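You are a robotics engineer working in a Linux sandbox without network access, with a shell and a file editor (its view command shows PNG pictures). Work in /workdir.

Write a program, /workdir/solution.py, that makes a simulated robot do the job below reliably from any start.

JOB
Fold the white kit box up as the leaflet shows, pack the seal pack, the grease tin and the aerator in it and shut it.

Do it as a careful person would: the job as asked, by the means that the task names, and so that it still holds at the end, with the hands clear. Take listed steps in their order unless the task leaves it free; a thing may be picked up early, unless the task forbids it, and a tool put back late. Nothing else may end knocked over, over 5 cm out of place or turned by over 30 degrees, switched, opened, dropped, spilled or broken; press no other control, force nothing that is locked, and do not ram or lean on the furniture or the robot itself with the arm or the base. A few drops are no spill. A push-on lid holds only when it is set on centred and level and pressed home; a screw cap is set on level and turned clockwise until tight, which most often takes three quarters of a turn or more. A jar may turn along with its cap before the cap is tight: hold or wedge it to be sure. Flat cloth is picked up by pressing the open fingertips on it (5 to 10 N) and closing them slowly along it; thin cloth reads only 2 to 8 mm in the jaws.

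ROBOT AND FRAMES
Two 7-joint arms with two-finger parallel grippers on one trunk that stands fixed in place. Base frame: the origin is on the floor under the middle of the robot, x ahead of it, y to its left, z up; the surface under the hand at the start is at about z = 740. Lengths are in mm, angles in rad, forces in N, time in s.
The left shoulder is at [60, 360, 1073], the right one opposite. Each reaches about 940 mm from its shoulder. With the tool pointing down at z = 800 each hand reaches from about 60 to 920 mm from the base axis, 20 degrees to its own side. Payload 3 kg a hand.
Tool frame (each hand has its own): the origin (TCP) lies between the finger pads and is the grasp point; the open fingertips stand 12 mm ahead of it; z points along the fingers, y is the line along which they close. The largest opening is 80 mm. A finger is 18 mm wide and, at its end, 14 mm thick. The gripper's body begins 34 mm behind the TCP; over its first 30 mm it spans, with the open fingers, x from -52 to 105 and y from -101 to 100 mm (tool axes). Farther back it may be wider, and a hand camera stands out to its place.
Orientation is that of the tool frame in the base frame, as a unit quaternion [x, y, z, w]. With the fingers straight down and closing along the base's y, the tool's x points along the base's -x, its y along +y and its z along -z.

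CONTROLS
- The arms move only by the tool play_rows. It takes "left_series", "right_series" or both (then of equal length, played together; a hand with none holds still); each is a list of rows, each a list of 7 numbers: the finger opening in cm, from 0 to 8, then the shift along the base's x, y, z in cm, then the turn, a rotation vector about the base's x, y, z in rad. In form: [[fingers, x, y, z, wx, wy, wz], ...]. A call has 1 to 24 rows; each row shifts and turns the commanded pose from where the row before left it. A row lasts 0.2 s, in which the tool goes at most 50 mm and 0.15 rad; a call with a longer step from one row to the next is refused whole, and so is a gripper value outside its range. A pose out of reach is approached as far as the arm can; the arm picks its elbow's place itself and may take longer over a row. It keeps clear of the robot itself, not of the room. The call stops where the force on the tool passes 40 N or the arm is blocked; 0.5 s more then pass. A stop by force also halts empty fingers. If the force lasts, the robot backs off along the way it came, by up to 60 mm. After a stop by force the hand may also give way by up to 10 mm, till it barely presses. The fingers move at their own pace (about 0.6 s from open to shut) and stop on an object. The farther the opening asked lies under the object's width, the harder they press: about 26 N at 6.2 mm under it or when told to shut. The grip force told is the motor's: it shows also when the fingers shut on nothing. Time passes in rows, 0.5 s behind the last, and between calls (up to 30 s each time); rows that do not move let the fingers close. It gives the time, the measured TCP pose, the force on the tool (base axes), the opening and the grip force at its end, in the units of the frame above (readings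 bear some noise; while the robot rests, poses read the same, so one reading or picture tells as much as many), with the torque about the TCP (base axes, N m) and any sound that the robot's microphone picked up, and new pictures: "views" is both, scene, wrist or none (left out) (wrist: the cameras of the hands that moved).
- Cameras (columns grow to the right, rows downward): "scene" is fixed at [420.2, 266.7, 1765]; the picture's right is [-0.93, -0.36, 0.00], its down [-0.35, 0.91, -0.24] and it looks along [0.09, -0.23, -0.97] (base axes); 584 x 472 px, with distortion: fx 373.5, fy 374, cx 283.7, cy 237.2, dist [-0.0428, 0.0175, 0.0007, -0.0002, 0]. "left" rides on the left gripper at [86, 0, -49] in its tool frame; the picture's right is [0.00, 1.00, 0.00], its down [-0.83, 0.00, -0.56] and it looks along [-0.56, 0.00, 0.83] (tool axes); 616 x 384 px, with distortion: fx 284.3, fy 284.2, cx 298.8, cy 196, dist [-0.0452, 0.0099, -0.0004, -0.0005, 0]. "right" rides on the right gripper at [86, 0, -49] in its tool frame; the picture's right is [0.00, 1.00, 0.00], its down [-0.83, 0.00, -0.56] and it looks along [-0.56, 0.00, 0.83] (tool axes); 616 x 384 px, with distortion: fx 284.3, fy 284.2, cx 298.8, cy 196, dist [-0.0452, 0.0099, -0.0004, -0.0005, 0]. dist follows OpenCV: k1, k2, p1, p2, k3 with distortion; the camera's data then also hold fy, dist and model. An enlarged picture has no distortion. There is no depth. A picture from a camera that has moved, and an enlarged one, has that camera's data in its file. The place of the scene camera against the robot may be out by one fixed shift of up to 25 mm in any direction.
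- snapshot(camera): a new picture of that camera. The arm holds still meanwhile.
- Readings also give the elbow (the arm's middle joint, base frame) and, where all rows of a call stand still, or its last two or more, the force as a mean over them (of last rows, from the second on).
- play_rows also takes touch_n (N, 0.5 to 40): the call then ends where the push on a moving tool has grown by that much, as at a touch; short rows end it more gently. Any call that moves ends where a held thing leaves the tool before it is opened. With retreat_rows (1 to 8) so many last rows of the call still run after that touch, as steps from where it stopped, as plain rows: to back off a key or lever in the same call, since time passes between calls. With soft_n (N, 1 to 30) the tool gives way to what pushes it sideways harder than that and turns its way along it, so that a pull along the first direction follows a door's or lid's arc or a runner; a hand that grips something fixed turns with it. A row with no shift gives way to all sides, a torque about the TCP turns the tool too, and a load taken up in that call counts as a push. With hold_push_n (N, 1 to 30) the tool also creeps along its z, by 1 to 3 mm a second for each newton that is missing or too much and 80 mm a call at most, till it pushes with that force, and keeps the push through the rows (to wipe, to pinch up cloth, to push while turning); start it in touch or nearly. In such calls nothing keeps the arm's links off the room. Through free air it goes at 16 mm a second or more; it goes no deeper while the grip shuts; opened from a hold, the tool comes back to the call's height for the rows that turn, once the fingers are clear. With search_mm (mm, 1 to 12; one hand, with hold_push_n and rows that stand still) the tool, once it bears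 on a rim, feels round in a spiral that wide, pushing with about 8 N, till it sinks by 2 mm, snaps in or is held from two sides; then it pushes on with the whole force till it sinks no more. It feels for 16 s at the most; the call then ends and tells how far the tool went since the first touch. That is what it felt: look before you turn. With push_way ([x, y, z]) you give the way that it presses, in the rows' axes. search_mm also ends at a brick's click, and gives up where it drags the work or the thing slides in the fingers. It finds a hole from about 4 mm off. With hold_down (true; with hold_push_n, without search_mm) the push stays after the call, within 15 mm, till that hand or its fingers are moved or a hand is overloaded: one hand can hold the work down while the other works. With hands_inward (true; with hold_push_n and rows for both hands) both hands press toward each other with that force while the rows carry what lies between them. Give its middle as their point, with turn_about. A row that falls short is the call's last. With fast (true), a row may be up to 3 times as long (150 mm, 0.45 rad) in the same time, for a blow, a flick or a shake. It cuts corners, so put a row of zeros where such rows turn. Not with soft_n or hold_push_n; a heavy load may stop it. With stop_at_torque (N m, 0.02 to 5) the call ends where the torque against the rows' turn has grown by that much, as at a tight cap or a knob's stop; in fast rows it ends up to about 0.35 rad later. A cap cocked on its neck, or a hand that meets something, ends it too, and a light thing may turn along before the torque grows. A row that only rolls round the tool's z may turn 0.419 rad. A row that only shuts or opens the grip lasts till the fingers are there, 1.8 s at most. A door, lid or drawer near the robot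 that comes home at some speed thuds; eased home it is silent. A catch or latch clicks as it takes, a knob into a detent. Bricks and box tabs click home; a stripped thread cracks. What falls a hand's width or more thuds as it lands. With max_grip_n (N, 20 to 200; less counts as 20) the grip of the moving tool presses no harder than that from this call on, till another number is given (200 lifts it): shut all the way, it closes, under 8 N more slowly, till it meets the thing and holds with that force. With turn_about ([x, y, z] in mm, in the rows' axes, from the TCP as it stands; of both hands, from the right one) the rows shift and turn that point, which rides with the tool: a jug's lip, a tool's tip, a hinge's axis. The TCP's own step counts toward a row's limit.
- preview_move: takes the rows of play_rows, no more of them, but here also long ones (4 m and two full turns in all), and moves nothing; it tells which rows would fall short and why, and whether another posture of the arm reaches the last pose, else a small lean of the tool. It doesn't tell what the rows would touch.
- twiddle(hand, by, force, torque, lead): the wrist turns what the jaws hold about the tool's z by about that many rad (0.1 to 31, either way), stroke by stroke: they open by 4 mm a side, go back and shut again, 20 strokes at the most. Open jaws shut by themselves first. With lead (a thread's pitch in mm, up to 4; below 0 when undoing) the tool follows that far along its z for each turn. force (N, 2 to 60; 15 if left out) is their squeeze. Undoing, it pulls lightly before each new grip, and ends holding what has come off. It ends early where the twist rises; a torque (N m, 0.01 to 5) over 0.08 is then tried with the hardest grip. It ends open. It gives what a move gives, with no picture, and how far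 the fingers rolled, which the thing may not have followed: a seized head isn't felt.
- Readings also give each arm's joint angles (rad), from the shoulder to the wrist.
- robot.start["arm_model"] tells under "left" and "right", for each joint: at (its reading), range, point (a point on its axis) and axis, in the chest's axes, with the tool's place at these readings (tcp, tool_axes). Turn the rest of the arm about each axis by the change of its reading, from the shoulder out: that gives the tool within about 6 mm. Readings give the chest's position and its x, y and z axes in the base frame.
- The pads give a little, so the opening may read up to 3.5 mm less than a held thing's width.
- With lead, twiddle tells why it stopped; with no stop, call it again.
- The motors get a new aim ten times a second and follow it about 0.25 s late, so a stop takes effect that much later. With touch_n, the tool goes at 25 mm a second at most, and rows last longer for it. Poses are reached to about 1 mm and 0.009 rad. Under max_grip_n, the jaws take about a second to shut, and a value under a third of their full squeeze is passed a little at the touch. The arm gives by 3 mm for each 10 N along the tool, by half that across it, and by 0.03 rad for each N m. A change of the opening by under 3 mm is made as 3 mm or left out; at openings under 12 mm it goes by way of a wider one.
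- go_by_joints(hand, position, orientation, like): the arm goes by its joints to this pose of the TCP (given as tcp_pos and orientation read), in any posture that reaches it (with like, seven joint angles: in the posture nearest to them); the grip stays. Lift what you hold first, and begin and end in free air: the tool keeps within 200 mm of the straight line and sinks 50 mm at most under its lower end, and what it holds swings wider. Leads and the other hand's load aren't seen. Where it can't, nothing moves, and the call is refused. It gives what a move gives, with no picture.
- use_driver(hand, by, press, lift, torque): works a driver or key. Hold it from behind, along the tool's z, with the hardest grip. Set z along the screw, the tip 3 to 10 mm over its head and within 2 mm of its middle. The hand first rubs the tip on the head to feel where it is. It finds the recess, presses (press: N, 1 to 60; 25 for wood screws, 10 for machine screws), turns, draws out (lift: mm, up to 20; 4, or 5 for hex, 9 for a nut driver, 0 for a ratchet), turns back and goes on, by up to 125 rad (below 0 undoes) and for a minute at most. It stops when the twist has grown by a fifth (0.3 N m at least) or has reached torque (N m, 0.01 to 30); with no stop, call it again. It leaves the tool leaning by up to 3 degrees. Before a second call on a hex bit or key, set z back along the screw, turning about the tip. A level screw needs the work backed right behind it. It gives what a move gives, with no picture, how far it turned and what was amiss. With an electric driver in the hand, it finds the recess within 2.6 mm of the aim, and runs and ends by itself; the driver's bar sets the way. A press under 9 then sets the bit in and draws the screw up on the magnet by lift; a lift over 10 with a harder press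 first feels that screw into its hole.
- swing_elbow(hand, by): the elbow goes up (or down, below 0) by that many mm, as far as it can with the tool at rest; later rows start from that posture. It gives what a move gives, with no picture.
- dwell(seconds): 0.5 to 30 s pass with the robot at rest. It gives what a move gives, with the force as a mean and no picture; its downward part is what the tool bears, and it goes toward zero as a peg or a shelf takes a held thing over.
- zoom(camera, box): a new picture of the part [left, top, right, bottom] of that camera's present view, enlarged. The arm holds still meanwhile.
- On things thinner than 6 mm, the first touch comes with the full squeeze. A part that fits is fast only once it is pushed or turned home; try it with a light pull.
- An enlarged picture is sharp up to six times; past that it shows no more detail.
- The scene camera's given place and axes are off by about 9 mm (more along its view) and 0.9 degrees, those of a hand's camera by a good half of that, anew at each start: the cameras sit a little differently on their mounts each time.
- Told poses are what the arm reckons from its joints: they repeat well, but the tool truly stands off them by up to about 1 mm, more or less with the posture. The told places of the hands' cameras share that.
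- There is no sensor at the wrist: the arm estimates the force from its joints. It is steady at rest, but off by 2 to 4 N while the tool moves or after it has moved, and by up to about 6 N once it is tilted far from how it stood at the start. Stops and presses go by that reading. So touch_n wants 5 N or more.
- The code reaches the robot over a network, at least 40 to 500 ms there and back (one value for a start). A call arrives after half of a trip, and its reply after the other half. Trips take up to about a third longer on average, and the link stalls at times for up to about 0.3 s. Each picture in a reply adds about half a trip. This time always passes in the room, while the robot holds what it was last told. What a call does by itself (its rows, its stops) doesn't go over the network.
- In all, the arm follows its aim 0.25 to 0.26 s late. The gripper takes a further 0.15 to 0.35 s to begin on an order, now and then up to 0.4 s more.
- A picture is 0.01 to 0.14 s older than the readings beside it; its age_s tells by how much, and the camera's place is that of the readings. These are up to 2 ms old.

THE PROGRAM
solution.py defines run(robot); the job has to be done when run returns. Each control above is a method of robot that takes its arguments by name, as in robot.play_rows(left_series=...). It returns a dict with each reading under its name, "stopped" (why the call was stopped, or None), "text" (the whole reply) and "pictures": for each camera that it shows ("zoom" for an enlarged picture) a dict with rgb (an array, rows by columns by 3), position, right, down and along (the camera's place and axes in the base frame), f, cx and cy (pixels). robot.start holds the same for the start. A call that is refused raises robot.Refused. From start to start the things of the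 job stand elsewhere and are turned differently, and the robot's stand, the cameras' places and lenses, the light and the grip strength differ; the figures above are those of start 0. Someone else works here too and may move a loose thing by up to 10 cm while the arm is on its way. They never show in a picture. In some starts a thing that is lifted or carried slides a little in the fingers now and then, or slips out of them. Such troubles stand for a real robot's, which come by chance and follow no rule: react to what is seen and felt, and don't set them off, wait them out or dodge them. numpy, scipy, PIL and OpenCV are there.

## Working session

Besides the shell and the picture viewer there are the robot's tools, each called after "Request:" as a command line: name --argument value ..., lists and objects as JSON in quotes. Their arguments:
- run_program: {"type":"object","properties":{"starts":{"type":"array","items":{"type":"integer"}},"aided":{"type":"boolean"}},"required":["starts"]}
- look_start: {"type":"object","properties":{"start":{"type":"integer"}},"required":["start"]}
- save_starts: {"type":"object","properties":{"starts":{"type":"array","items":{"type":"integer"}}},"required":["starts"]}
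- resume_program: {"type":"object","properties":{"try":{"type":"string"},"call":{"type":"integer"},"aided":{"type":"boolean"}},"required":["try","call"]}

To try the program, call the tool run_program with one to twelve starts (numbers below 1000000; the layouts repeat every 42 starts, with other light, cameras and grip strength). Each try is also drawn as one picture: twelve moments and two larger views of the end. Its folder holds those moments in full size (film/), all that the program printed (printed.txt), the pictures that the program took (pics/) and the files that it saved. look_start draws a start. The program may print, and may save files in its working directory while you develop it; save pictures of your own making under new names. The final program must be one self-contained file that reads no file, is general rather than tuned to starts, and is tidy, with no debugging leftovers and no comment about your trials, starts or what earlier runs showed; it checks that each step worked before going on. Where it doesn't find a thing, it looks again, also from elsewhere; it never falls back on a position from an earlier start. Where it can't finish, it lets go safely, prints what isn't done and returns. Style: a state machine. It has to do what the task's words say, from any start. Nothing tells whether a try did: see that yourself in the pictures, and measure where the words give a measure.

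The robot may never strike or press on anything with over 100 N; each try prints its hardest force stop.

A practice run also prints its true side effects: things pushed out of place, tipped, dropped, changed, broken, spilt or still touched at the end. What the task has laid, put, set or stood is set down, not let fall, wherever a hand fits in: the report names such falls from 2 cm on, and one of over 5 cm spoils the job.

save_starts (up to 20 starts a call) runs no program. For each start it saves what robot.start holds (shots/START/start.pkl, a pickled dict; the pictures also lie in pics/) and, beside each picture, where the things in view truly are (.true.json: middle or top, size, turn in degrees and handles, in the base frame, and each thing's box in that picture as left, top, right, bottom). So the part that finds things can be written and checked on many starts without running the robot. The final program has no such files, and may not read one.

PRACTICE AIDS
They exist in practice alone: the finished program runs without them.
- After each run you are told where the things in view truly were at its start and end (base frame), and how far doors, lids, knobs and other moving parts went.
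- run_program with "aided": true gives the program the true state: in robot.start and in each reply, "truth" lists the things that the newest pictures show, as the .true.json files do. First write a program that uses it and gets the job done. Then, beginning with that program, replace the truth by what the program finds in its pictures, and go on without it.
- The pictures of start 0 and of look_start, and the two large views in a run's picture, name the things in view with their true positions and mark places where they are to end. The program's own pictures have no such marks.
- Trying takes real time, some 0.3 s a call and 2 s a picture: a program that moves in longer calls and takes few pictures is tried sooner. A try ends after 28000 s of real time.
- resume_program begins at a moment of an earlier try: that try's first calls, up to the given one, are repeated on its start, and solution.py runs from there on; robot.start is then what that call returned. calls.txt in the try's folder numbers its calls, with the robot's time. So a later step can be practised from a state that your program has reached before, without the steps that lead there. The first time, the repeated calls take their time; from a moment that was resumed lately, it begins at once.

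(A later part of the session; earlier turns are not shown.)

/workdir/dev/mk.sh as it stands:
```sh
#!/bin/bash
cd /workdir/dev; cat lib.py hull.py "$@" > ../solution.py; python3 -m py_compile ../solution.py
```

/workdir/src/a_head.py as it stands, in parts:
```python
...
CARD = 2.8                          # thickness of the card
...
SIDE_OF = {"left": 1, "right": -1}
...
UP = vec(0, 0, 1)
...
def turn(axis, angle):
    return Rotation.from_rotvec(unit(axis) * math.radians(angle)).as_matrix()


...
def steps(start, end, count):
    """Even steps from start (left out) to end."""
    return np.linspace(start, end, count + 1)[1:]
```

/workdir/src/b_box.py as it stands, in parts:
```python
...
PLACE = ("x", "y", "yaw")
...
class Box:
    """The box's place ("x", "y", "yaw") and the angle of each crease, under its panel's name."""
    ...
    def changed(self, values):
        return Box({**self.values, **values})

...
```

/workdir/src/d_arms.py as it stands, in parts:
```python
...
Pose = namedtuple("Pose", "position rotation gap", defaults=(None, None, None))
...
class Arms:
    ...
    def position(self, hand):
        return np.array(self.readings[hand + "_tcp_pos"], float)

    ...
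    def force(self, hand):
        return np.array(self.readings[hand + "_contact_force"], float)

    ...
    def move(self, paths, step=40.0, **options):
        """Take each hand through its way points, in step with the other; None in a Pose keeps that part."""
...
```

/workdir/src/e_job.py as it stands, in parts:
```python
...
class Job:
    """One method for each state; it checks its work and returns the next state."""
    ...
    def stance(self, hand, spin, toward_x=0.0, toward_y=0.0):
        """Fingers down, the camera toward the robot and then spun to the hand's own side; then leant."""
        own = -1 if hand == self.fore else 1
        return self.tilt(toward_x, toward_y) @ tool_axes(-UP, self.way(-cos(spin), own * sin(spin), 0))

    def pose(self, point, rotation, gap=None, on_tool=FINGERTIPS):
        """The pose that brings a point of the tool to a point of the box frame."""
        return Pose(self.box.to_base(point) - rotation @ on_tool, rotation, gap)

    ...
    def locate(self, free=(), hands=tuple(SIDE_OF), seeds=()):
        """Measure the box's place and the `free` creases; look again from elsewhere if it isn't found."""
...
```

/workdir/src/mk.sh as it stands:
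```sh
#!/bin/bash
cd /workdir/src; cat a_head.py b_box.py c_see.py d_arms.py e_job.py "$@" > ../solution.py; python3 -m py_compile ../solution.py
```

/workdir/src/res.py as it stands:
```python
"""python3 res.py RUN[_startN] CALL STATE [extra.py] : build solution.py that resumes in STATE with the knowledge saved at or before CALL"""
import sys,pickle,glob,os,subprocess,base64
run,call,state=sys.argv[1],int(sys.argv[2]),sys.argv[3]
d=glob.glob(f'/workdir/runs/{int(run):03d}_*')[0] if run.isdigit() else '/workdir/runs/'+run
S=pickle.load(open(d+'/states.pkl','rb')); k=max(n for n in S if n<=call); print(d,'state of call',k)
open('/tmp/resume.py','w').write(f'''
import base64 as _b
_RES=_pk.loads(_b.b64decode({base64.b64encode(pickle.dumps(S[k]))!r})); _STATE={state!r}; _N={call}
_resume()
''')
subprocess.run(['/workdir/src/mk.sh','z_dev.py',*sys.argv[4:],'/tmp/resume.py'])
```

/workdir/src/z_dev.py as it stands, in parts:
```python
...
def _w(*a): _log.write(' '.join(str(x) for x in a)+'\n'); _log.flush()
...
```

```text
truly, at the start (base frame, mm): white kit box middle [585.0, 192.0, 741.0], turned -162.0 degrees; seal pack middle [541.0, 492.0, 750.0], turned -44.0 degrees; white kit box inside top [585.0, 191.0, 743.0], turned -162.0 degrees; grease tin middle [602.0, 591.0, 750.0], turned 90.0 degrees; aerator middle [462.0, -73.0, 749.0], turned 50.0 degrees; white kit box right lid wing middle [556.0, -68.0, 741.0], turned to 0.0 degrees (shut 90.0, open 0.0); white kit box right back ear middle [511.0, 43.0, 741.0], turned to 0.0 degrees (shut 90.0, open 0.0); white kit box lid middle [656.0, -33.0, 741.0], turned to 0.0 degrees (shut 90.0, open 0.0); white kit box back wall middle [621.0, 77.0, 741.0], turned to -0.0 degrees (shut 90.0, open 0.0); white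 kit box right side middle [474.0, 157.0, 741.0], turned to 0.0 degrees (shut 90.0, open 0.0); white kit box lid flap middle [689.0, -139.0, 741.0], turned to 0.0 degrees (shut 90.0, open 0.0); white kit box inner wall middle [532.0, 359.0, 741.0], turned to 0.0 degrees (shut 90.0, open 0.0); white kit box wall top middle [540.0, 333.0, 741.0], turned to -0.0 degrees (shut 90.0, open 0.0); white kit box right front ear middle [438.0, 274.0, 741.0], turned to -0.0 degrees (shut 90.0, open 0.0); white kit box left lid wing middle [758.0, -4.0, 741.0], turned to 0.0 degrees (shut 90.0, open 0.0); white kit box front wall middle [548.0, 307.0, 741.0], turned to -0.0 degrees (shut 90.0, open 0.0)
truly, at the end (base frame, mm): white kit box inside top [573.0, 78.0, 743.0], turned -176.0 degrees; white kit box wall top middle [567.0, 173.0, 790.0], turned to 85.0 degrees (shut 90.0, open 0.0); white kit box lid flap middle [567.0, 166.0, 769.0], turned to 89.4 degrees (shut 90.0, open 0.0); white kit box front wall middle [567.0, 177.0, 766.0], turned to 89.4 degrees (shut 90.0, open 0.0); white kit box inner wall middle [567.0, 169.0, 766.0], turned to 94.1 degrees (shut 90.0, open 0.0); white kit box lid middle [573.0, 75.0, 789.0], turned to 90.7 degrees (shut 90.0, open 0.0); white kit box left lid wing middle [661.0, 84.0, 770.0], turned to 87.7 degrees (shut 90.0, open 0.0); white kit box left side middle [665.0, 86.0, 766.0], turned to 89.2 degrees (shut 90.0, open 0.0); white kit box back wall middle [579.0, -17.0, 766.0], turned to 89.7 degrees (shut 90.0, open 0.0); white kit box right lid wing middle [486.0, 72.0, 770.0], turned to 87.8 degrees (shut 90.0, open 0.0); white kit box right side middle [482.0, 74.0, 766.0], turned to 89.9 degrees (shut 90.0, open 0.0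); leaflet middle [937.0, 18.0, 873.0], turned -97.0 degrees
truly, parts that move: white kit box right lid wing turns from 90 (shut) to 0 (open) degrees: 0 at the start, -0.1 to 104.6 on the way, 87.8 at the end; white kit box right back ear turns from 90 (shut) to 0 (open) degrees: 0 at the start, -13.2 to 134.9 on the way, 89.6 at the end; white kit box lid turns from 90 (shut) to 0 (open) degrees: 0 at the start, -1.6 to 90.7 on the way, 90.7 at the end; white kit box back wall turns from 90 (shut) to 0 (open) degrees: -0 at the start, -2.9 to 90.4 on the way, 89.7 at the end; white kit box right side turns from 90 (shut) to 0 (open) degrees: 0 at the start, 0 to 142.2 on the way, 89.9 at the end; white kit box lid flap turns from 90 (shut) to 0 (open) degrees: 0 at the start, -15.7 to 104.3 on the way, 89.4 at the end; white kit box inner wall turns from 90 (shut) to 0 (open) degrees: 0 at the start, 0 to 108.7 on the way, 94.1 at the end; white kit box wall top turns from 90 (shut) to 0 (open) degrees: -0 at the start, -0 to 97.6 on the way, 85 at the end

start 74: the program ran to its end; ended at 752 s after 405 calls; force stops 0; side effects: none; picture: runs/091_start74/film.png
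truly, at the start (base frame, mm): white kit box middle [648.0, -102.0, 741.0], turned 165.0 degrees; seal pack middle [501.0, 141.0, 750.0], turned -22.0 degrees; white kit box inside top [648.0, -104.0, 743.0], turned 165.0 degrees; grease tin middle [609.0, 231.0, 750.0], turned -37.0 degrees; aerator middle [579.0, -536.0, 749.0], turned 124.0 degrees; white kit box lid middle [587.0, -331.0, 741.0], turned to 0.0 degrees (shut 90.0, open 0.0); white kit box right lid wing middle [484.0, -306.0, 741.0], turned to 0.0 degrees (shut 90.0, open 0.0); white kit box back wall middle [617.0, -219.0, 741.0], turned to -0.0 degrees (shut 90.0, open 0.0); white kit box left lid wing middle [688.0, -361.0, 741.0], turned to 0.0 degrees (shut 90.0, open 0.0); white kit box lid flap middle [558.0, -438.0, 741.0], turned to 0.0 degrees (shut 90.0, open 0.0); white kit box right back ear middle [505.0, -188.0, 741.0], turned to 0.0 degrees (shut 90.0, open 0.0); white kit box left back ear middle [728.0, -249.0, 741.0], turned to 0.0 degrees (shut 90.0, open 0.0); white kit box inner wall middle [694.0, 67.0, 741.0], turned to 0.0 degrees (shut 90.0, open 0.0); white kit box wall top middle [687.0, 41.0, 741.0], turned to -0.0 degrees (shut 90.0, open 0.0); white kit box right front ear middle [568.0, 46.0, 741.0], turned to -0.0 degrees (shut 90.0, open 0.0); white kit box front wall middle [680.0, 14.0, 741.0], turned to -0.0 degrees (shut 90.0, open 0.0)
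truly, at the end (base frame, mm): white kit box inside top [580.0, 85.0, 743.0], turned -180.0 degrees; white kit box wall top middle [579.0, 180.0, 790.0], turned to 85.1 degrees (shut 90.0, open 0.0); white kit box front wall middle [579.0, 183.0, 766.0], turned to 89.4 degrees (shut 90.0, open 0.0); white kit box inner wall middle [579.0, 176.0, 766.0], turned to 94.0 degrees (shut 90.0, open 0.0); white kit box lid flap middle [579.0, 172.0, 767.0], turned to 86.7 degrees (shut 90.0, open 0.0); white kit box lid middle [580.0, 79.0, 788.0], turned to 93.1 degrees (shut 90.0, open 0.0); white kit box left lid wing middle [668.0, 83.0, 769.0], turned to 87.7 degrees (shut 90.0, open 0.0); white kit box left side middle [672.0, 87.0, 766.0], turned to 89.3 degrees (shut 90.0, open 0.0); white kit box back wall middle [581.0, -11.0, 766.0], turned to 87.8 degrees (shut 90.0, open 0.0); white kit box right lid wing middle [492.0, 82.0, 769.0], turned to 87.8 degrees (shut 90.0, open 0.0); white kit box right side middle [488.0, 86.0, 766.0], turned to 89.9 degrees (shut 90.0, open 0.0); leaflet middle [954.0, -66.0, 873.0], turned -93.0 degrees
truly, parts that move: white kit box lid turns from 90 (shut) to 0 (open) degrees: 0 at the start, -1.6 to 93.1 on the way, 93.1 at the end; white kit box right lid wing turns from 90 (shut) to 0 (open) degrees: 0 at the start, 0 to 104.5 on the way, 87.8 at the end; white kit box back wall turns from 90 (shut) to 0 (open) degrees: -0 at the start, -2.8 to 90.2 on the way, 87.8 at the end; white kit box left lid wing turns from 90 (shut) to 0 (open) degrees: 0 at the start, 0 to 103 on the way, 87.7 at the end; white kit box lid flap turns from 90 (shut) to 0 (open) degrees: 0 at the start, -16.2 to 107.4 on the way, 86.7 at the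 end; white kit box right back ear turns from 90 (shut) to 0 (open) degrees: 0 at the start, -20.2 to 135.3 on the way, 89.4 at the end; white kit box left back ear turns from 90 (shut) to 0 (open) degrees: 0 at the start, -11.7 to 134.8 on the way, 89.8 at the end; white kit box inner wall turns from 90 (shut) to 0 (open) degrees: 0 at the start, 0 to 108.1 on the way, 94 at the end

start 75: the program ran to its end; ended at 762 s after 411 calls; force stops 0; side effects: none; picture: runs/091_start75/film.png
truly, at the start (base frame, mm): white kit box middle [639.0, 15.0, 741.0], turned 160.0 degrees; seal pack middle [506.0, 230.0, 750.0], turned -116.0 degrees; white kit box inside top [638.0, 14.0, 743.0], turned 160.0 degrees; grease tin middle [682.0, 433.0, 750.0], turned 90.0 degrees; aerator middle [418.0, -154.0, 749.0], turned -8.0 degrees; white kit box left back ear middle [707.0, -137.0, 741.0], turned to 0.0 degrees (shut 90.0, open 0.0); white kit box back wall middle [598.0, -98.0, 741.0], turned to -0.0 degrees (shut 90.0, open 0.0); white kit box left side middle [748.0, -24.0, 741.0], turned to 0.0 degrees (shut 90.0, open 0.0); white kit box left lid wing middle [657.0, -246.0, 741.0], turned to 0.0 degrees (shut 90.0, open 0.0); leaflet middle [921.0, -8.0, 873.0], turned -86.0 degrees; white kit box lid middle [558.0, -207.0, 741.0], turned to 0.0 degrees (shut 90.0, open 0.0); white kit box right back ear middle [489.0, -58.0, 741.0], turned to 0.0 degrees (shut 90.0, open 0.0); white kit box right front ear middle [572.0, 170.0, 741.0], turned to -0.0 degrees (shut 90.0, open 0.0); white kit box right side middle [530.0, 55.0, 741.0], turned to 0.0 degrees (shut 90.0, open 0.0); white kit box left front ear middle [789.0, 91.0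, 741.0], turned to -0.0 degrees (shut 90.0, open 0.0); white kit box right lid wing middle [458.0, -174.0, 741.0], turned to 0.0 degrees (shut 90.0, open 0.0)
truly, at the end (base frame, mm): white kit box inside top [574.0, 90.0, 743.0], turned -180.0 degrees; white kit box wall top middle [573.0, 185.0, 790.0], turned to 86.0 degrees (shut 90.0, open 0.0); white kit box front wall middle [573.0, 188.0, 766.0], turned to 89.4 degrees (shut 90.0, open 0.0); white kit box inner wall middle [573.0, 181.0, 766.0], turned to 93.2 degrees (shut 90.0, open 0.0); white kit box lid flap middle [573.0, 177.0, 767.0], turned to 88.2 degrees (shut 90.0, open 0.0); white kit box lid middle [574.0, 86.0, 788.0], turned to 91.8 degrees (shut 90.0, open 0.0); white kit box left lid wing middle [662.0, 89.0, 769.0], turned to 87.7 degrees (shut 90.0, open 0.0); white kit box left side middle [666.0, 92.0, 766.0], turned to 89.3 degrees (shut 90.0, open 0.0); white kit box back wall middle [575.0, -6.0, 766.0], turned to 89.1 degrees (shut 90.0, open 0.0); white kit box right lid wing middle [486.0, 88.0, 769.0], turned to 87.8 degrees (shut 90.0, open 0.0); white kit box right side middle [483.0, 91.0, 766.0], turned to 89.9 degrees (shut 90.0, open 0.0); leaflet middle [921.0, -8.0, 873.0], turned -86.0 degrees
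truly, parts that move: white kit box left back ear turns from 90 (shut) to 0 (open) degrees: 0 at the start, -8.7 to 135.4 on the way, 89.7 at the end; white kit box back wall turns from 90 (shut) to 0 (open) degrees: -0 at the start, -2.8 to 90.5 on the way, 89.1 at the end; white kit box left side turns from 90 (shut) to 0 (open) degrees: 0 at the start, 0 to 140.1 on the way, 89.3 at the end; white kit box left lid wing turns from 90 (shut) to 0 (open) degrees: 0 at the start, 0 to 101.9 on the way, 87.7 at the end; white kit box lid turns from 90 (shut) to 0 (open) degrees: 0 at the start, -1.6 to 91.8 on the way, 91.8 at the end; white kit box right back ear turns from 90 (shut) to 0 (open) degrees: 0 at the start, -11.7 to 135.8 on the way, 89.5 at the end; white kit box right front ear turns from 90 (shut) to 0 (open) degrees: -0 at the start, -11.4 to 134.7 on the way, 89.6 at the end; white kit box right side turns from 90 (shut) to 0 (open) degrees: 0 at the start, 0 to 141.5 on the way, 89.9 at the end

start 76: the program ran to its end; ended at 720 s after 362 calls; force stops 0; side effects: none; picture: runs/091_start76/film.png
truly, at the start (base frame, mm): white kit box middle [688.0, 10.0, 741.0], turned 178.0 degrees; seal pack middle [570.0, 266.0, 750.0], turned 20.0 degrees; white kit box inside top [688.0, 8.0, 743.0], turned 178.0 degrees; grease tin middle [822.0, 236.0, 750.0], turned -72.0 degrees; aerator middle [604.0, -398.0, 749.0], turned 59.0 degrees; white kit box right lid wing middle [574.0, -227.0, 741.0], turned to 0.0 degrees (shut 90.0, open 0.0); white kit box right back ear middle [568.0, -107.0, 741.0], turned to 0.0 degrees (shut 90.0, open 0.0); white kit box lid middle [680.0, -227.0, 741.0], turned to 0.0 degrees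 (shut 90.0, open 0.0); white kit box right front ear middle [576.0, 136.0, 741.0], turned to -0.0 degrees (shut 90.0, open 0.0); white kit box back wall middle [684.0, -111.0, 741.0], turned to -0.0 degrees (shut 90.0, open 0.0); white kit box right side middle [572.0, 13.0, 741.0], turned to 0.0 degrees (shut 90.0, open 0.0); white kit box lid flap middle [677.0, -338.0, 741.0], turned to 0.0 degrees (shut 90.0, open 0.0); white kit box inner wall middle [693.0, 185.0, 741.0], turned to 0.0 degrees (shut 90.0, open 0.0); white kit box wall top middle [692.0, 158.0, 741.0], turned to -0.0 degrees (shut 90.0, open 0.0); white kit box front wall middle [691.0, 130.0, 741.0], turned to -0.0 degrees (shut 90.0, open 0.0); white kit box left lid wing middle [786.0, -233.0, 741.0], turned to 0.0 degrees (shut 90.0, open 0.0)
truly, at the end (base frame, mm): white kit box inside top [596.0, 89.0, 743.0], turned -179.0 degrees; white kit box wall top middle [595.0, 184.0, 790.0], turned to 86.0 degrees (shut 90.0, open 0.0); white kit box lid flap middle [595.0, 177.0, 768.0], turned to 89.2 degrees (shut 90.0, open 0.0); white kit box front wall middle [595.0, 187.0, 766.0], turned to 89.4 degrees (shut 90.0, open 0.0); white kit box inner wall middle [595.0, 180.0, 766.0], turned to 93.2 degrees (shut 90.0, open 0.0); white kit box lid middle [596.0, 85.0, 789.0], turned to 90.9 degrees (shut 90.0, open 0.0); white kit box left lid wing middle [684.0, 90.0, 770.0], turned to 87.7 degrees (shut 90.0, open 0.0); white kit box left side middle [688.0, 92.0, 766.0], turned to 89.2 degrees (shut 90.0, open 0.0); white kit box back wall middle [597.0, -6.0, 766.0], turned to 89.6 degrees (shut 90.0, open 0.0); white kit box right lid wing middle [508.0, 87.0, 770.0], turned to 87.8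 degrees (shut 90.0, open 0.0); white kit box right side middle [504.0, 89.0, 766.0], turned to 89.9 degrees (shut 90.0, open 0.0)
truly, parts that move: white kit box right lid wing turns from 90 (shut) to 0 (open) degrees: 0 at the start, 0 to 103.3 on the way, 87.8 at the end; white kit box right back ear turns from 90 (shut) to 0 (open) degrees: 0 at the start, -13.7 to 135.4 on the way, 89.6 at the end; white kit box lid turns from 90 (shut) to 0 (open) degrees: 0 at the start, -1.6 to 90.9 on the way, 90.9 at the end; white kit box right front ear turns from 90 (shut) to 0 (open) degrees: -0 at the start, -13.4 to 134.5 on the way, 89.6 at the end; white kit box back wall turns from 90 (shut) to 0 (open) degrees: -0 at the start, -2.9 to 90.5 on the way, 89.6 at the end; white kit box right side turns from 90 (shut) to 0 (open) degrees: 0 at the start, -0.2 to 142.4 on the way, 89.9 at the end; white kit box lid flap turns from 90 (shut) to 0 (open) degrees: 0 at the start, -15.5 to 103.1 on the way, 89.2 at the end; white kit box inner wall turns from 90 (shut) to 0 (open) degrees: 0 at the start, 0 to 108.8 on the way, 93.2 at the end

start 77: the program ran to its end; ended at 169 s after 116 calls; force stops 4, the hardest at 51 N; side effects: none; picture: runs/091_start77/film.png
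truly, at the start (base frame, mm): white kit box middle [513.0, 67.0, 741.0], turned -152.0 degrees; seal pack middle [571.0, 311.0, 750.0], turned 146.0 degrees; white kit box inside top [514.0, 65.0, 743.0], turned -152.0 degrees; grease tin middle [525.0, 423.0, 750.0], turned -28.0 degrees; aerator middle [454.0, -257.0, 749.0], turned 136.0 degrees; white kit box right back ear middle [467.0, -93.0, 741.0], turned to 0.0 degrees (shut 90.0, open 0.0); white kit box back wall middle [570.0, -40.0, 741.0], turned to -0.0 degrees (shut 90.0, open 0.0); white kit box right side middle [411.0, 13.0, 741.0], turned to 0.0 degrees (shut 90.0, open 0.0); white kit box right lid wing middle [531.0, -194.0, 741.0], turned to 0.0 degrees (shut 90.0, open 0.0); white kit box lid middle [623.0, -142.0, 741.0], turned to 0.0 degrees (shut 90.0, open 0.0); white kit box left back ear middle [672.0, 14.0, 741.0], turned to 0.0 degrees (shut 90.0, open 0.0); white kit box left front ear middle [558.0, 229.0, 741.0], turned to -0.0 degrees (shut 90.0, open 0.0); white kit box right front ear middle [354.0, 121.0, 741.0], turned to -0.0 degrees (shut 90.0, open 0.0); white kit box left side middle [616.0, 121.0, 741.0], turned to 0.0 degrees (shut 90.0, open 0.0); white kit box front wall middle [457.0, 174.0, 741.0], turned to -0.0 degrees (shut 90.0, open 0.0); white kit box inner wall middle [432.0, 222.0, 741.0], turned to 0.0 degrees (shut 90.0, open 0.0)
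truly, at the end (base frame, mm): white kit box middle [515.0, 72.0, 742.0], turned -156.0 degrees; seal pack middle [642.0, 432.0, 750.0], turned 146.0 degrees; white kit box inside top [516.0, 70.0, 743.0], turned -156.0 degrees; grease tin middle [526.0, 441.0, 750.0], turned -28.0 degrees; aerator middle [461.0, -349.0, 749.0], turned 136.0 degrees; white kit box lid flap middle [657.0, -245.0, 742.0], turned to 0.0 degrees (shut 90.0, open 0.0); white kit box left front ear middle [570.0, 230.0, 742.0], turned to 0.0 degrees (shut 90.0, open 0.0); white kit box right lid wing middle [516.0, -190.0, 742.0], turned to 0.1 degrees (shut 90.0, open 0.0); white kit box inner wall middle [443.0, 231.0, 742.0], turned to -0.0 degrees (shut 90.0, open 0.0); white kit box wall top middle [454.0, 207.0, 742.0], turned to -0.0 degrees (shut 90.0, open 0.0); white kit box front wall middle [466.0, 182.0, 742.0], turned to 0.0 degrees (shut 90.0, open 0.0); white kit box lid middle [611.0, -144.0, 741.0], turned to 0.0 degrees (shut 90.0, open 0.0); white kit box left side middle [620.0, 119.0, 742.0], turned to 0.0 degrees (shut 90.0, open 0.0); white kit box left lid wing middle [709.0, -104.0, 742.0], turned to 0.1 degrees (shut 90.0, open 0.0); white kit box right back ear middle [459.0, -85.0, 742.0], turned to 0.0 degrees (shut 90.0, open 0.0); white kit box right front ear middle [359.0, 136.0, 742.0], turned to 0.0 degrees (shut 90.0, open 0.0)
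truly, parts that move: white kit box right back ear turns from 90 (shut) to 0 (open) degrees: 0 at the start, 0 to 0 on the way, 0 at the end; white kit box back wall turns from 90 (shut) to 0 (open) degrees: -0 at the start, -0 to -0 on the way, -0 at the end; white kit box right side turns from 90 (shut) to 0 (open) degrees: 0 at the start, 0 to 0 on the way, 0 at the end; white kit box right lid wing turns from 90 (shut) to 0 (open) degrees: 0 at the start, 0 to 0.1 on the way, 0.1 at the end; white kit box lid turns from 90 (shut) to 0 (open) degrees: 0 at the start, 0 to 0 on the way, 0 at the end; white kit box left back ear turns from 90 (shut) to 0 (open) degrees: 0 at the start, 0 to 0 on the way, 0 at the end; white kit box left front ear turns from 90 (shut) to 0 (open) degrees: -0 at the start, -0 to -0 on the way, 0 at the end; white kit box right front ear turns from 90 (shut) to 0 (open) degrees: -0 at the start, -0 to -0 on the way, 0 at the end

start 78: the program ran to its end; ended at 702 s after 361 calls; force stops 0; side effects: none; picture: runs/091_start78/film.png
truly, at the start (base frame, mm): white kit box middle [655.0, 54.0, 741.0], turned 155.0 degrees; seal pack middle [638.0, 622.0, 750.0], turned -37.0 degrees; white kit box inside top [654.0, 53.0, 743.0], turned 155.0 degrees; grease tin middle [708.0, 381.0, 750.0], turned -117.0 degrees; aerator middle [611.0, -355.0, 749.0], turned -106.0 degrees; white kit box lid middle [556.0, -160.0, 741.0], turned to 0.0 degrees (shut 90.0, open 0.0); white kit box back wall middle [604.0, -55.0, 741.0], turned to -0.0 degrees (shut 90.0, open 0.0); white kit box right front ear middle [602.0, 214.0, 741.0], turned to -0.0 degrees (shut 90.0, open 0.0); white kit box left lid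 wing middle [650.0, -207.0, 741.0], turned to 0.0 degrees (shut 90.0, open 0.0); white kit box right lid wing middle [458.0, -118.0, 741.0], turned to 0.0 degrees (shut 90.0, open 0.0); white kit box left back ear middle [709.0, -103.0, 741.0], turned to 0.0 degrees (shut 90.0, open 0.0); white kit box right back ear middle [500.0, -6.0, 741.0], turned to 0.0 degrees (shut 90.0, open 0.0); white kit box lid flap middle [509.0, -261.0, 741.0], turned to 0.0 degrees (shut 90.0, open 0.0); white kit box right side middle [550.0, 103.0, 741.0], turned to 0.0 degrees (shut 90.0, open 0.0); white kit box inner wall middle [729.0, 213.0, 741.0], turned to 0.0 degrees (shut 90.0, open 0.0); white kit box left side middle [760.0, 6.0, 741.0], turned to 0.0 degrees (shut 90.0, open 0.0)
truly, at the end (base frame, mm): white kit box inside top [564.0, 88.0, 743.0], turned 180.0 degrees; white kit box wall top middle [565.0, 183.0, 790.0], turned to 85.3 degrees (shut 90.0, open 0.0); white kit box front wall middle [565.0, 186.0, 766.0], turned to 89.4 degrees (shut 90.0, open 0.0); white kit box lid flap middle [564.0, 176.0, 768.0], turned to 88.5 degrees (shut 90.0, open 0.0); white kit box inner wall middle [565.0, 179.0, 766.0], turned to 93.8 degrees (shut 90.0, open 0.0); white kit box lid middle [564.0, 84.0, 788.0], turned to 91.5 degrees (shut 90.0, open 0.0); white kit box left lid wing middle [652.0, 86.0, 770.0], turned to 87.7 degrees (shut 90.0, open 0.0); white kit box left side middle [656.0, 89.0, 766.0], turned to 89.2 degrees (shut 90.0, open 0.0); white kit box back wall middle [563.0, -7.0, 766.0], turned to 89.1 degrees (shut 90.0, open 0.0); white kit box right lid wing middle [476.0, 87.0, 770.0], turned to 87.8 degrees (shut 90.0, open 0.0); white kit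 box right side middle [472.0, 90.0, 766.0], turned to 89.9 degrees (shut 90.0, open 0.0)
truly, parts that move: white kit box lid turns from 90 (shut) to 0 (open) degrees: 0 at the start, -1.6 to 91.5 on the way, 91.5 at the end; white kit box back wall turns from 90 (shut) to 0 (open) degrees: -0 at the start, -2.8 to 90.5 on the way, 89.1 at the end; white kit box right front ear turns from 90 (shut) to 0 (open) degrees: -0 at the start, -6.8 to 134.8 on the way, 89.6 at the end; white kit box left lid wing turns from 90 (shut) to 0 (open) degrees: 0 at the start, 0 to 103.4 on the way, 87.7 at the end; white kit box right lid wing turns from 90 (shut) to 0 (open) degrees: 0 at the start, 0 to 103.6 on the way, 87.8 at the end; white kit box left back ear turns from 90 (shut) to 0 (open) degrees: 0 at the start, -11.3 to 135.2 on the way, 89.6 at the end; white kit box right back ear turns from 90 (shut) to 0 (open) degrees: 0 at the start, -6.9 to 134.8 on the way, 89.5 at the end; white kit box lid flap turns from 90 (shut) to 0 (open) degrees: 0 at the start, -15.8 to 107.2 on the way, 88.5 at the end
```

```bash
cd /workdir; python3 lg.py 091 -g '##|STOP|REFUSED' -w 190 | head -70; python3 lg.py 091 -n 77 -s place -w 190 | head -40
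```

```text
== 091_start62 OK 
29 carry<set_aside:1396 F[-1 -2 0]g43.5 A[-1 -1 2] pack@474,464,750/177/0 STOP row 5 (left hand): the force on the tool changed by as much as was asked
42 carry<set_aside:1396 F[1 0 -1] A[0 1 1]g23.4 aerator@592,-350,750/164/0 STOP row 5 (right hand): the force on the tool changed by as much as was asked
223 pinch<lock_inner_wall:1167 F[-2 2 1]g28.8 A[1 -2 3]g2.7 iw=56 STOP row 2 (left hand): the held thing left the tool
319 carry<pack:1396 F[0 -2 0]g43.8 A[1 -1 1] pack@570,50,753/88/0 STOP row 5 (left hand): the force on the tool changed by as much as was asked
335 carry<pack:1396 F[1 1 0]g46.8 A[2 1 0] tin@609,120,753/94/0 STOP row 5 (left hand): the force on the tool changed by as much as was asked
352 carry<pack:1396 F[0 0 0] A[1 -1 3]g23.4 aerator@531,128,752/177/0 STOP row 5 (right hand): the force on the tool changed by as much as was asked
## The box is folded, packed and shut.
== 091_start63 OK 
23 carry<set_aside:1396 F[-1 0 1]g47.0 A[-2 -1 -1] tin@761,374,750/15/0 STOP row 5 (left hand): the force on the tool changed by as much as was asked
183 pinch<lock_inner_wall:1167 F[1 0 1]g29.0 A[-2 1 1]g2.9 box@589,84,742/180/0 iw=57 lfe=90 STOP row 2 (left hand): the held thing left the tool
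278 carry<pack:1396 F[-1 -1 2]g43.7 A[-1 0 0] pack@591,48,753/-91/0 STOP row 5 (left hand): the force on the tool changed by as much as was asked
294 carry<pack:1396 F[1 0 1]g46.8 A[-2 -1 -2] tin@627,122,753/-2/0 STOP row 5 (left hand): the force on the tool changed by as much as was asked
311 carry<pack:1396 F[1 -1 1] A[-1 0 0]g22.8 aerator@551,128,753/-16/0 STOP row 5 (right hand): the force on the tool changed by as much as was asked
## The box is folded, packed and shut.
== 091_start65 OK 
24 carry<set_aside:1396 F[0 0 0]g43.6 A[0 0 -1] pack@470,463,750/17/0 STOP row 5 (left hand): the force on the tool changed by as much as was asked
37 carry<set_aside:1396 F[1 -1 0]g46.5 A[0 0 -1] tin@581,439,750/-177/0 STOP row 5 (left hand): the force on the tool changed by as much as was asked
303 carry<pack:1396 F[0 1 1]g43.6 A[1 -1 0] pack@571,50,753/-92/0 STOP row 5 (left hand): the force on the tool changed by as much as was asked
320 carry<pack:1396 F[0 1 1]g46.5 A[2 1 -1] tin@608,122,753/166/0 STOP row 5 (left hand): the force on the tool changed by as much as was asked
338 carry<pack:1396 F[1 1 -1] A[0 -1 0]g23.2 aerator@532,129,753/121/0 STOP row 5 (right hand): the force on the tool changed by as much as was asked
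## The box is folded, packed and shut.
== 091_start66 OK 
23 carry<set_aside:1396 F[-2 2 -1]g43.4 A[0 1 -3] pack@715,399,750/53/0 STOP row 5 (left hand): the force on the tool changed by as much as was asked
186 pinch<lock_inner_wall:1167 F[-3 1 1]g29.4 A[0 1 -3]g2.8 box@567,87,742/178/0 iw=57 STOP row 2 (left hand): the held thing left the tool
281 carry<pack:1396 F[-1 1 0]g43.4 A[-1 1 -3] pack@566,53,753/87/0 STOP row 5 (left hand): the force on the tool changed by as much as was asked
297 carry<pack:1396 F[-1 0 -1]g46.8 A[0 -1 -3] tin@604,123,753/-163/0 STOP row 5 (left hand): the force on the tool changed by as much as was asked
## The box is folded, packed and shut.
== 091_start68 OK 
214 pinch<lock_inner_wall:1167 F[-1 4 -1]g17.8 A[-1 -4 1]g2.9 iw=95 wt=74 ls=88 STOP row 1 (left hand): the held thing left the tool
217 pinch<lock_inner_wall:1167 F[0 1 0]g14.5 A[0 -2 1]g2.9 iw=108 wt=70 STOP row 1 (left hand): the held thing left the tool
218 pinch<lock_inner_wall:1167 F[-1 1 -2]g14.5 A[0 -2 1]g2.9 STOP row 1 (left hand): the held thing left the tool
304 carry<pack:1396 F[-1 1 2]g43.6 A[0 -2 0] pack@593,50,753/89/0 STOP row 5 (left hand): the force on the tool changed by as much as was asked
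320 carry<pack:1396 F[0 1 0]g46.9 A[1 -1 1] tin@629,126,753/160/0 STOP row 5 (left hand): the force on the tool changed by as much as was asked
337 carry<pack:1396 F[0 1 -1] A[1 -1 1]g23.3 aerator@553,130,753/61/0 STOP row 5 (right hand): the force on the tool changed by as much as was asked
## The box is folded, packed and shut.
== 091_start71 OK 
160 roll_inner_wall<front_wall:1157 F[3 -2 -1]g28.3 A[-3 1 1]g2.8 wt=97 iw=50 lfe=90 ls=90 STOP row 6 (left hand): the held thing left the tool
258 carry<pack:1396 F[2 0 1]g43.4 A[-1 2 -2] pack@517,49,753/89/0 STOP row 5 (left hand): the force on the tool changed by as much as was asked
275 carry<pack:1396 F[1 -1 0]g47.0 A[0 2 -1] tin@555,121,753/136/0 STOP row 5 (left hand): the force on the tool changed by as much as was asked
293 carry<pack:1396 F[2 -1 0] A[-1 2 -2]g22.8 aerator@479,129,753/43/0 STOP row 5 (right hand): the force on the tool changed by as much as was asked
## The box is folded, packed and shut.
== 091_start72 OK 
27 carry<set_aside:1396 F[-1 1 0] A[2 1 -2]g23.2 aerator@461,-350,750/53/0 STOP row 5 (right hand): the force on the tool changed by as much as was asked
189 pinch<lock_inner_wall:1167 F[0 0 2]g28.9 A[1 1 -2]g2.7 box@572,73,742/-178/0 iw=56 STOP row 2 (left hand): the held thing left the tool
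190 pinch<lock_inner_wall:1167 F[1 1 2]g28.9 A[0 1 -2]g3.0 STOP row 1 (left hand): the held thing left the tool
286 carry<pack:1396 F[0 -1 1]g43.3 A[1 0 -1] pack@575,38,753/-89/0 STOP row 5 (left hand): the force on the tool changed by as much as was asked
304 carry<pack:1396 F[1 -1 1]g46.7 A[0 0 -2] tin@609,112,753/76/0 STOP row 5 (left hand): the force on the tool changed by as much as was asked
323 carry<pack:1396 F[1 0 1] A[1 0 -1]g23.2 aerator@530,115,753/69/0 STOP row 5 (right hand): the force on the tool changed by as much as was asked
## The box is folded, packed and shut.
== 091_start74 OK sides*5
23 carry<set_aside:1396 F[0 0 0]g43.3 A[1 1 0] pack@651,435,751/-22/0 STOP row 5 (left hand): the force on the tool changed by as much as was asked
36 carry<set_aside:1396 F[-1 0 1]g46.7 A[3 1 0] tin@745,373,750/-37/0 STOP row 5 (left hand): the force on the tool changed by as much as was asked
235 roll_inner_wall<front_wall:1157 F[-1 3 2]g29.3 A[2 -2 1]g2.9 iw=52 wt=96 fw=88 ls=90 lfe=90 STOP row 6 (left hand): the held thing left the tool
332 carry<pack:1396 F[1 2 2]g43.5 A[1 0 3] pack@577,42,753/-93/0 rbe=86 STOP row 5 (left hand): the force on the tool changed by as much as was asked
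348 carry<pack:1396 F[-1 3 0]g46.7 A[0 2 0] tin@617,116,753/-55/0 STOP row 5 (left hand): the force on the tool changed by as much as was asked
365 carry<pack:1396 F[0 3 0] A[1 2 2]g23.0 aerator@541,123,753/135/0 STOP row 5 (right hand): the force on the tool changed by as much as was asked
## The box is folded, packed and shut.
== 091_start75 OK 
23 carry<set_aside:1396 F[0 1 0]g43.6 A[-1 0 -2] pack@507,462,750/-117/0 STOP row 5 (left hand): the force on the tool changed by as much as was asked
233 pinch<lock_inner_wall:1167 F[-1 1 0]g29.3 A[0 -2 -1]g2.9 box@572,82,742/179/0 iw=57 STOP row 2 (left hand): the held thing left the tool
352 carry<pack:1396 F[0 1 0]g46.6 A[-1 2 0] tin@611,120,753/74/0 STOP row 5 (left hand): the force on the tool changed by as much as was asked
370 carry<pack:1396 F[-1 1 -1] A[-1 2 2]g23.1 aerator@534,130,753/7/0 STOP row 5 (right hand): the force on the tool changed by as much as was asked
## The box is folded, packed and shut.
== 091_start76 OK 
23 carry<set_aside:1396 F[0 -1 0]g43.3 A[0 0 -2] pack@668,437,750/19/0 STOP row 5 (left hand): the force on the tool changed by as much as was asked
195 roll_inner_wall<front_wall:1157 F[0 -1 0]g28.1 A[1 0 -1]g2.9 wt=97 iw=51 lfe=90 ls=90 STOP row 6 (left hand): the held thing left the tool
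290 carry<pack:1396 F[0 -1 0]g43.3 A[1 0 -1] pack@595,52,753/-91/0 STOP row 5 (left hand): the force on the tool changed by as much as was asked
306 carry<pack:1396 F[0 -1 -1]g46.9 A[0 -1 0] tin@632,122,753/-89/0 STOP row 5 (left hand): the force on the tool changed by as much as was asked
323 carry<pack:1396 F[0 -1 -2] A[0 -1 2]g22.8 aerator@556,130,753/73/0 STOP row 5 (right hand): the force on the tool changed by as much as was asked
== 091_start77 FAIL place*4
>> place at 51 clock 76.1
52 park<take_stock:749 F[0 -1 1] A[-1 -1 0]
= LOCATE x=513.5 y=66.8 yaw=207.9 sup 386 0.91 err [-0.4 -0.4] 0.1
55 press_blank<take_stock:927 F[0 0 0] A[-1 0 -2]
57 press_blank<take_stock:929 F[0 0 0] A[-1 -1 0]
58 press_blank<take_stock:930 F[-3 -6 18] A[-7 -1 16]
59 bring_home<take_stock:949 F[0 -1 0] A[-2 0 4] STOP row 2 (left hand): F 40 N
## place: row 2 (left hand): F 40 N
60 let_go:1540 F[0 -1 1] A[-2 0 3]
61 draw_back<let_go:1234 F[0 -1 0] A[-1 -1 -1]
62 let_go:1540 F[0 -1 1] A[-1 0 -1]
63 draw_back<let_go:1234 F[-1 -1 0] A[-1 0 0]
64 let_go:1545 F[-1 -1 0] A[-1 0 0]
65 let_go:1545 F[1 -2 1] A[-1 0 -1]
66 let_go:1548 F[1 -2 1] A[-1 -1 0]
67 let_go:1549 F[0 -2 1] A[0 -1 -1]
68 let_go:1548 F[0 0 0] A[-1 0 -1]
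>> place at 68 clock 100.0
69 park<take_stock:749 F[1 -1 0] A[-1 0 -1]
= LOCATE x=513.2 y=67.0 yaw=207.4 sup 384 0.91 err [-0.2 -0.1] -0.4
72 press_blank<take_stock:927 F[0 -1 1] A[-2 1 0]
74 press_blank<take_stock:929 F[-1 0 1] A[-2 -1 2]
75 press_blank<take_stock:930 F[-3 -7 18] A[-4 0 10]
76 bring_home<take_stock:949 F[1 -3 5] A[0 0 1] STOP row 2 (left hand): F 40 N
## place: row 2 (left hand): F 40 N
77 let_go:1540 F[1 -1 1] A[-1 1 2]
78 draw_back<let_go:1234 F[1 -1 1] A[-1 0 -2]
79 let_go:1540 F[1 -1 1] A[-1 1 -2]
80 draw_back<let_go:1234 F[0 -1 0] A[-1 1 -2]
81 let_go:1545 F[0 -1 0] A[-3 -2 0]
82 let_go:1545 F[1 0 0] A[-1 0 0]
83 let_go:1548 F[1 -1 0] A[1 -2 0]
84 let_go:1548 F[0 1 2] A[1 -2 0]
>> place at 84 clock 122.7
85 park<take_stock:749 F[0 -1 1] A[-2 -1 0]
= LOCATE x=513.7 y=67.5 yaw=207.1 sup 383 0.91 err [0.5 -0.3] -0.1
88 press_blank<take_stock:927 F[0 -2 1] A[-3 0 0]
90 press_blank<take_stock:929 F[0 -1 -1] A[0 1 0]
91 press_blank<take_stock:930 F[-3 -5 18] A[-5 -1 13]Exception ignored on flushing sys.stdout:
BrokenPipeError: [Errno 32] Broken pipe
```

View /workdir/runs/091_start77/film.png

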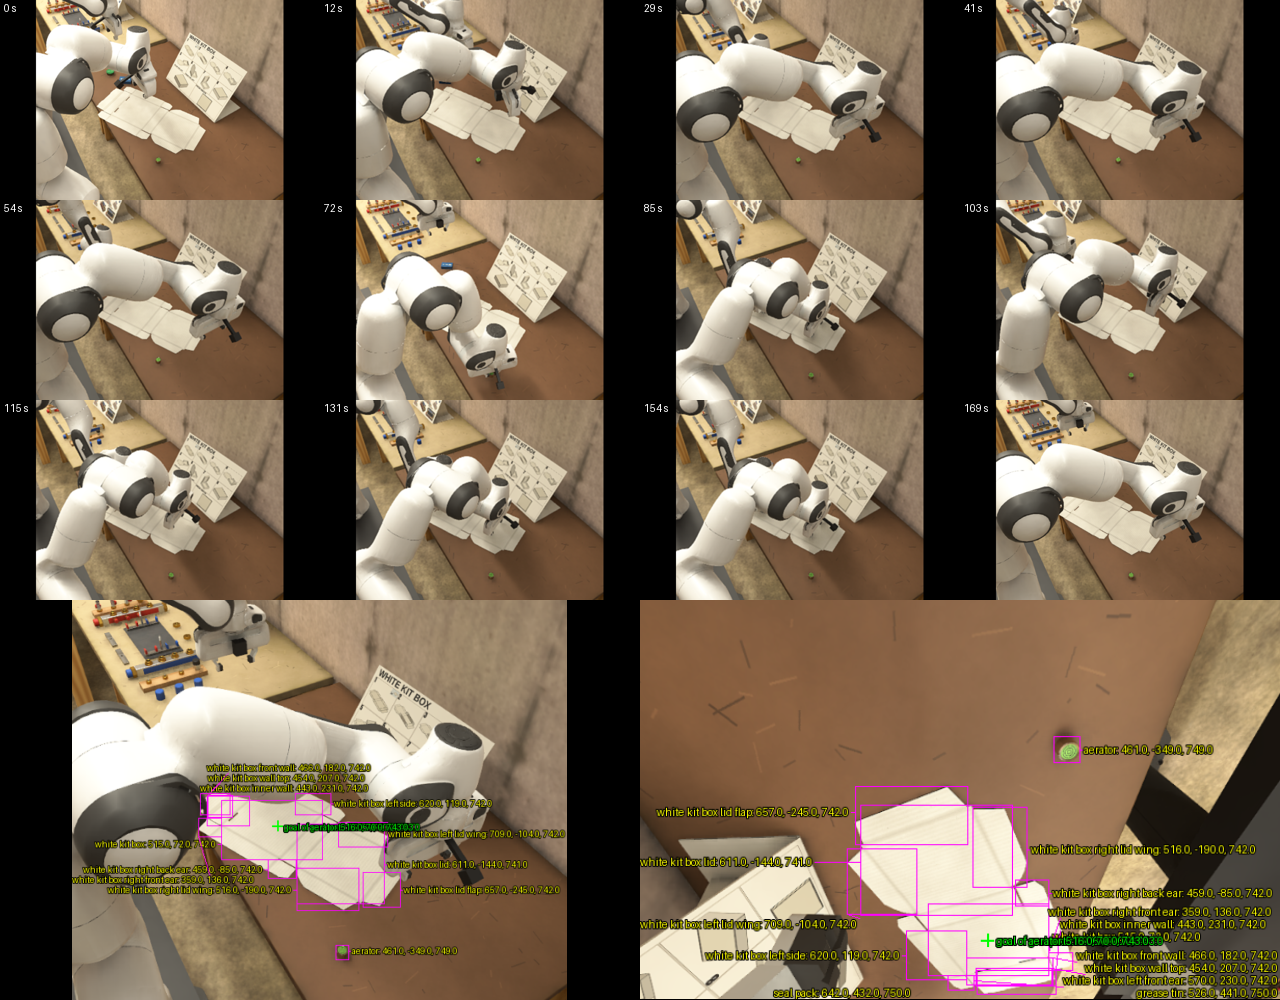

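```bash
cd /workdir; python3 lg.py 091 -n 77 -g 'SURVEY|press_blank<take_stock:930|bring_home|LOCATE' -w 260 ; grep -n -A3 -E '^(58|59)\b' runs/091_start77/calls.txt | cut -c1-600 | head; grep -E '^\((58|59|76|92),' runs/091_start77/q.txt | cut -c1-300; ls runs/091_start77 runs/091_start77/film | head -40; python3 lg.py 091 -g 'bring_home' -w 130 | head -40
```

```text
== 091_start77 FAIL place*4
= SURVEY x=512.9 y=68.2 yaw=207.9 err [-0.4 1.1] 0.1 edge 352.0 depth 796.0 target 555 {'l': ([-1.2, -0.3, -0.3, 0.1, 0.6, -0.1]), 'r': ([-4.7, -3.2, 5.1, 0.3, 0.1, -0.3])} [(([571. , 310.6]), 145), (([523.2, 420.8]), None), (([454., -256.]), None)]
= LOCATE x=513.5 y=66.8 yaw=207.9 sup 386 0.91 err [-0.4 -0.4] 0.1
58 press_blank<take_stock:930 F[-3 -6 18] A[-7 -1 16]
59 bring_home<take_stock:949 F[0 -1 0] A[-2 0 4] STOP row 2 (left hand): F 40 N
= LOCATE x=513.2 y=67.0 yaw=207.4 sup 384 0.91 err [-0.2 -0.1] -0.4
75 press_blank<take_stock:930 F[-3 -7 18] A[-4 0 10]
76 bring_home<take_stock:949 F[1 -3 5] A[0 0 1] STOP row 2 (left hand): F 40 N
= LOCATE x=513.7 y=67.5 yaw=207.1 sup 383 0.91 err [0.5 -0.3] -0.1
91 press_blank<take_stock:930 F[-3 -5 18] A[-5 -1 13]
92 bring_home<take_stock:949 F[1 0 1] A[-2 -1 2] STOP row 3 (left hand): F 40 N
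= LOCATE x=513.1 y=69.9 yaw=206.5 sup 388 0.90 err [-0. 2.1] -0.5
107 press_blank<take_stock:930 F[-2 -6 18] A[-5 0 13]
108 bring_home<take_stock:949 F[-2 -2 4] A[0 0 2] box@515,72,741/-156/0 STOP row 5 (left hand): F 51 N
58:58 84.7 s play_rows
59:59 85.7 s play_rows
60-60 86.6 s play_rows
61-61 88.6 s play_rows
62-62 89.5 s play_rows
(58, 'press_blank<take_stock:930', [[0.222, 0.529, 0.239, 2.346, -0.41, 0.302, -0.262], [0.262, 0.695, 0.096, 1.967, -0.134, 0.487, -1.609]], False)
(59, 'bring_home<take_stock:949', [[0.22, 0.527, 0.241, 2.346, -0.412, 0.305, -0.269], [0.264, 0.693, 0.093, 1.967, -0.134, 0.487, -1.593]], False)
(76, 'bring_home<take_stock:949', [[0.159, 0.539, 0.29, 2.332, -0.483, 0.321, -0.237], [0.222, 0.691, 0.131, 1.977, -0.171, 0.483, -1.557]], False)
(92, 'bring_home<take_stock:949', [[0.096, 0.553, 0.342, 2.323, -0.553, 0.34, -0.215], [0.227, 0.688, 0.127, 1.981, -0.185, 0.482, -1.522]], False)
runs/091_start77:
calls.txt
film
film.png
log.txt
pics
printed.txt
q.txt
solution.py
states.pkl

runs/091_start77/film:
00_0s.png
01_12s.png
02_29s.png
03_41s.png
04_54s.png
05_72s.png
06_85s.png
07_103s.png
08_115s.png
09_131s.png
10_154s.png
11_169s.png
== 091_start62 OK 
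52 bring_home<take_stock:949 F[8 -1 9]g78.9 A[-10 -5 15] box@593,83,741/168/0
62 bring_home<take_stock:949 F[4 -4 14] A[-4 -3 15] box@580,83,741/174/0
71 bring_home<take_stock:949 F[4 -2 10]g78.9 A[-4 2 14] box@575,83,741/177/0
80 bring_home<take_stock:949 F[2 -4 13] A[-4 1 13] box@571,84,741/179/0
== 091_start63 OK 
33 bring_home<take_stock:949 F[3 4 11] A[2 4 11] box@603,87,742/-179/0
42 bring_home<take_stock:949 F[4 -2 12] A[2 0 10] box@593,85,741/-180/0
== 091_start65 OK 
47 bring_home<take_stock:949 F[1 -4 12] A[-5 -5 12] box@579,79,741/175/0
56 bring_home<take_stock:949 F[5 -2 12] A[-4 2 12] box@573,82,741/179/0
== 091_start66 OK 
33 bring_home<take_stock:949 F[0 4 11] A[0 7 8] box@565,89,741/179/0
== 091_start68 OK 
47 bring_home<take_stock:949 F[2 4 11] A[4 4 13] box@643,52,742/-179/0
48 bring_home<take_stock:949 F[1 5 10] A[3 4 14] box@613,93,742/179/0
57 bring_home<take_stock:949 F[4 -3 11] A[3 -4 10] box@596,84,741/180/0
== 091_start71 OK 
20 bring_home<take_stock:949 F[5 -6 7] A[-4 -4 16] box@536,80,742/176/0
29 bring_home<take_stock:949 F[10 0 9] A[-2 6 13] box@526,83,742/178/0
== 091_start72 OK 
37 bring_home<take_stock:949 F[1 -7 14] A[4 -2 12] box@579,102,741/-175/0
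38 bring_home<take_stock:949 F[2 -5 14] A[5 -4 10] box@576,75,742/-178/0
== 091_start74 OK sides*5
46 bring_home<take_stock:949 F[5 6 11] A[1 9 16] box@625,7,742/171/0
47 bring_home<take_stock:949 F[3 6 16] A[2 9 13] box@604,102,742/175/0
56 bring_home<take_stock:949 F[3 -2 16] A[1 -5 12] box@583,84,741/178/0
65 bring_home<take_stock:949 F[3 1 11] A[1 3 9] box@578,84,741/179/0
== 091_start75 OK 
50 bring_home<take_stock:949 F[4 7 13] A[-1 6 15] box@603,84,741/172/0
59 bring_home<take_stock:949 F[4 -3 11]g78.8 A[1 -2 15] box@586,84,741/176/0
68 bring_home<take_stock:949 F[2 -2 12]g78.8 A[4 0 13] box@578,83,741/178/0
77 bring_home<take_stock:949 F[4 -1 11]g78.5 A[-2 4 13] box@573,84,741/179/0
== 091_start76 OK 
33 bring_home<take_stock:949 F[2 2 9] A[4 6 9] box@614,83,742/178/0
34 bring_home<take_stock:949 F[3 2 11] A[6 6 9] box@608,90,742/179/0
43 bring_home<take_stock:949 F[5 -5 11] A[4 -3 12] box@596,85,741/179/0
== 091_start77 FAIL place*4
59 bring_home<take_stock:949 F[0 -1 0] A[-2 0 4] STOP row 2 (left hand): F 40 N
76 bring_home<take_stock:949 F[1 -3 5] A[0 0 1] STOP row 2 (left hand): F 40 N
```

```bash
cd /workdir/src; cat > /tmp/x1.py <<'E'
def exp(s):
    a=s.arms; s.locate(hands=list(SIDE_OF)) if 0 else None
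    s.box=Box(dict(x=513.5,y=66.8,yaw=207.9))
    for h,y in((s.fore,-50),(s.aft,240)): a.aim[h]=s.pose((0,y,CARD-7),s.stance(h,90),80)
    aim,box=dict(a.aim),s.box
    for t in steps(0,0.5,20):
        goal=box.changed({k:box[k]+t*(s.target[k]-box[k]) for k in PLACE}); sw=turn(UP,goal['yaw']-box['yaw'])
        a.move({h:[Pose(goal.origin+sw@(aim[h].position-box.origin),sw@aim[h].rotation)] for h in SIDE_OF})
        _w([ (a.position(h)-a.aim[h].position, a.force(h), np.array(a.readings[h+'_torque'])*10) for h in SIDE_OF])
Job.exp=exp
E
python3 res.py 091_start77 58 exp /tmp/x1.py
```

```text
/workdir/runs/091_start77 state of call 51
```

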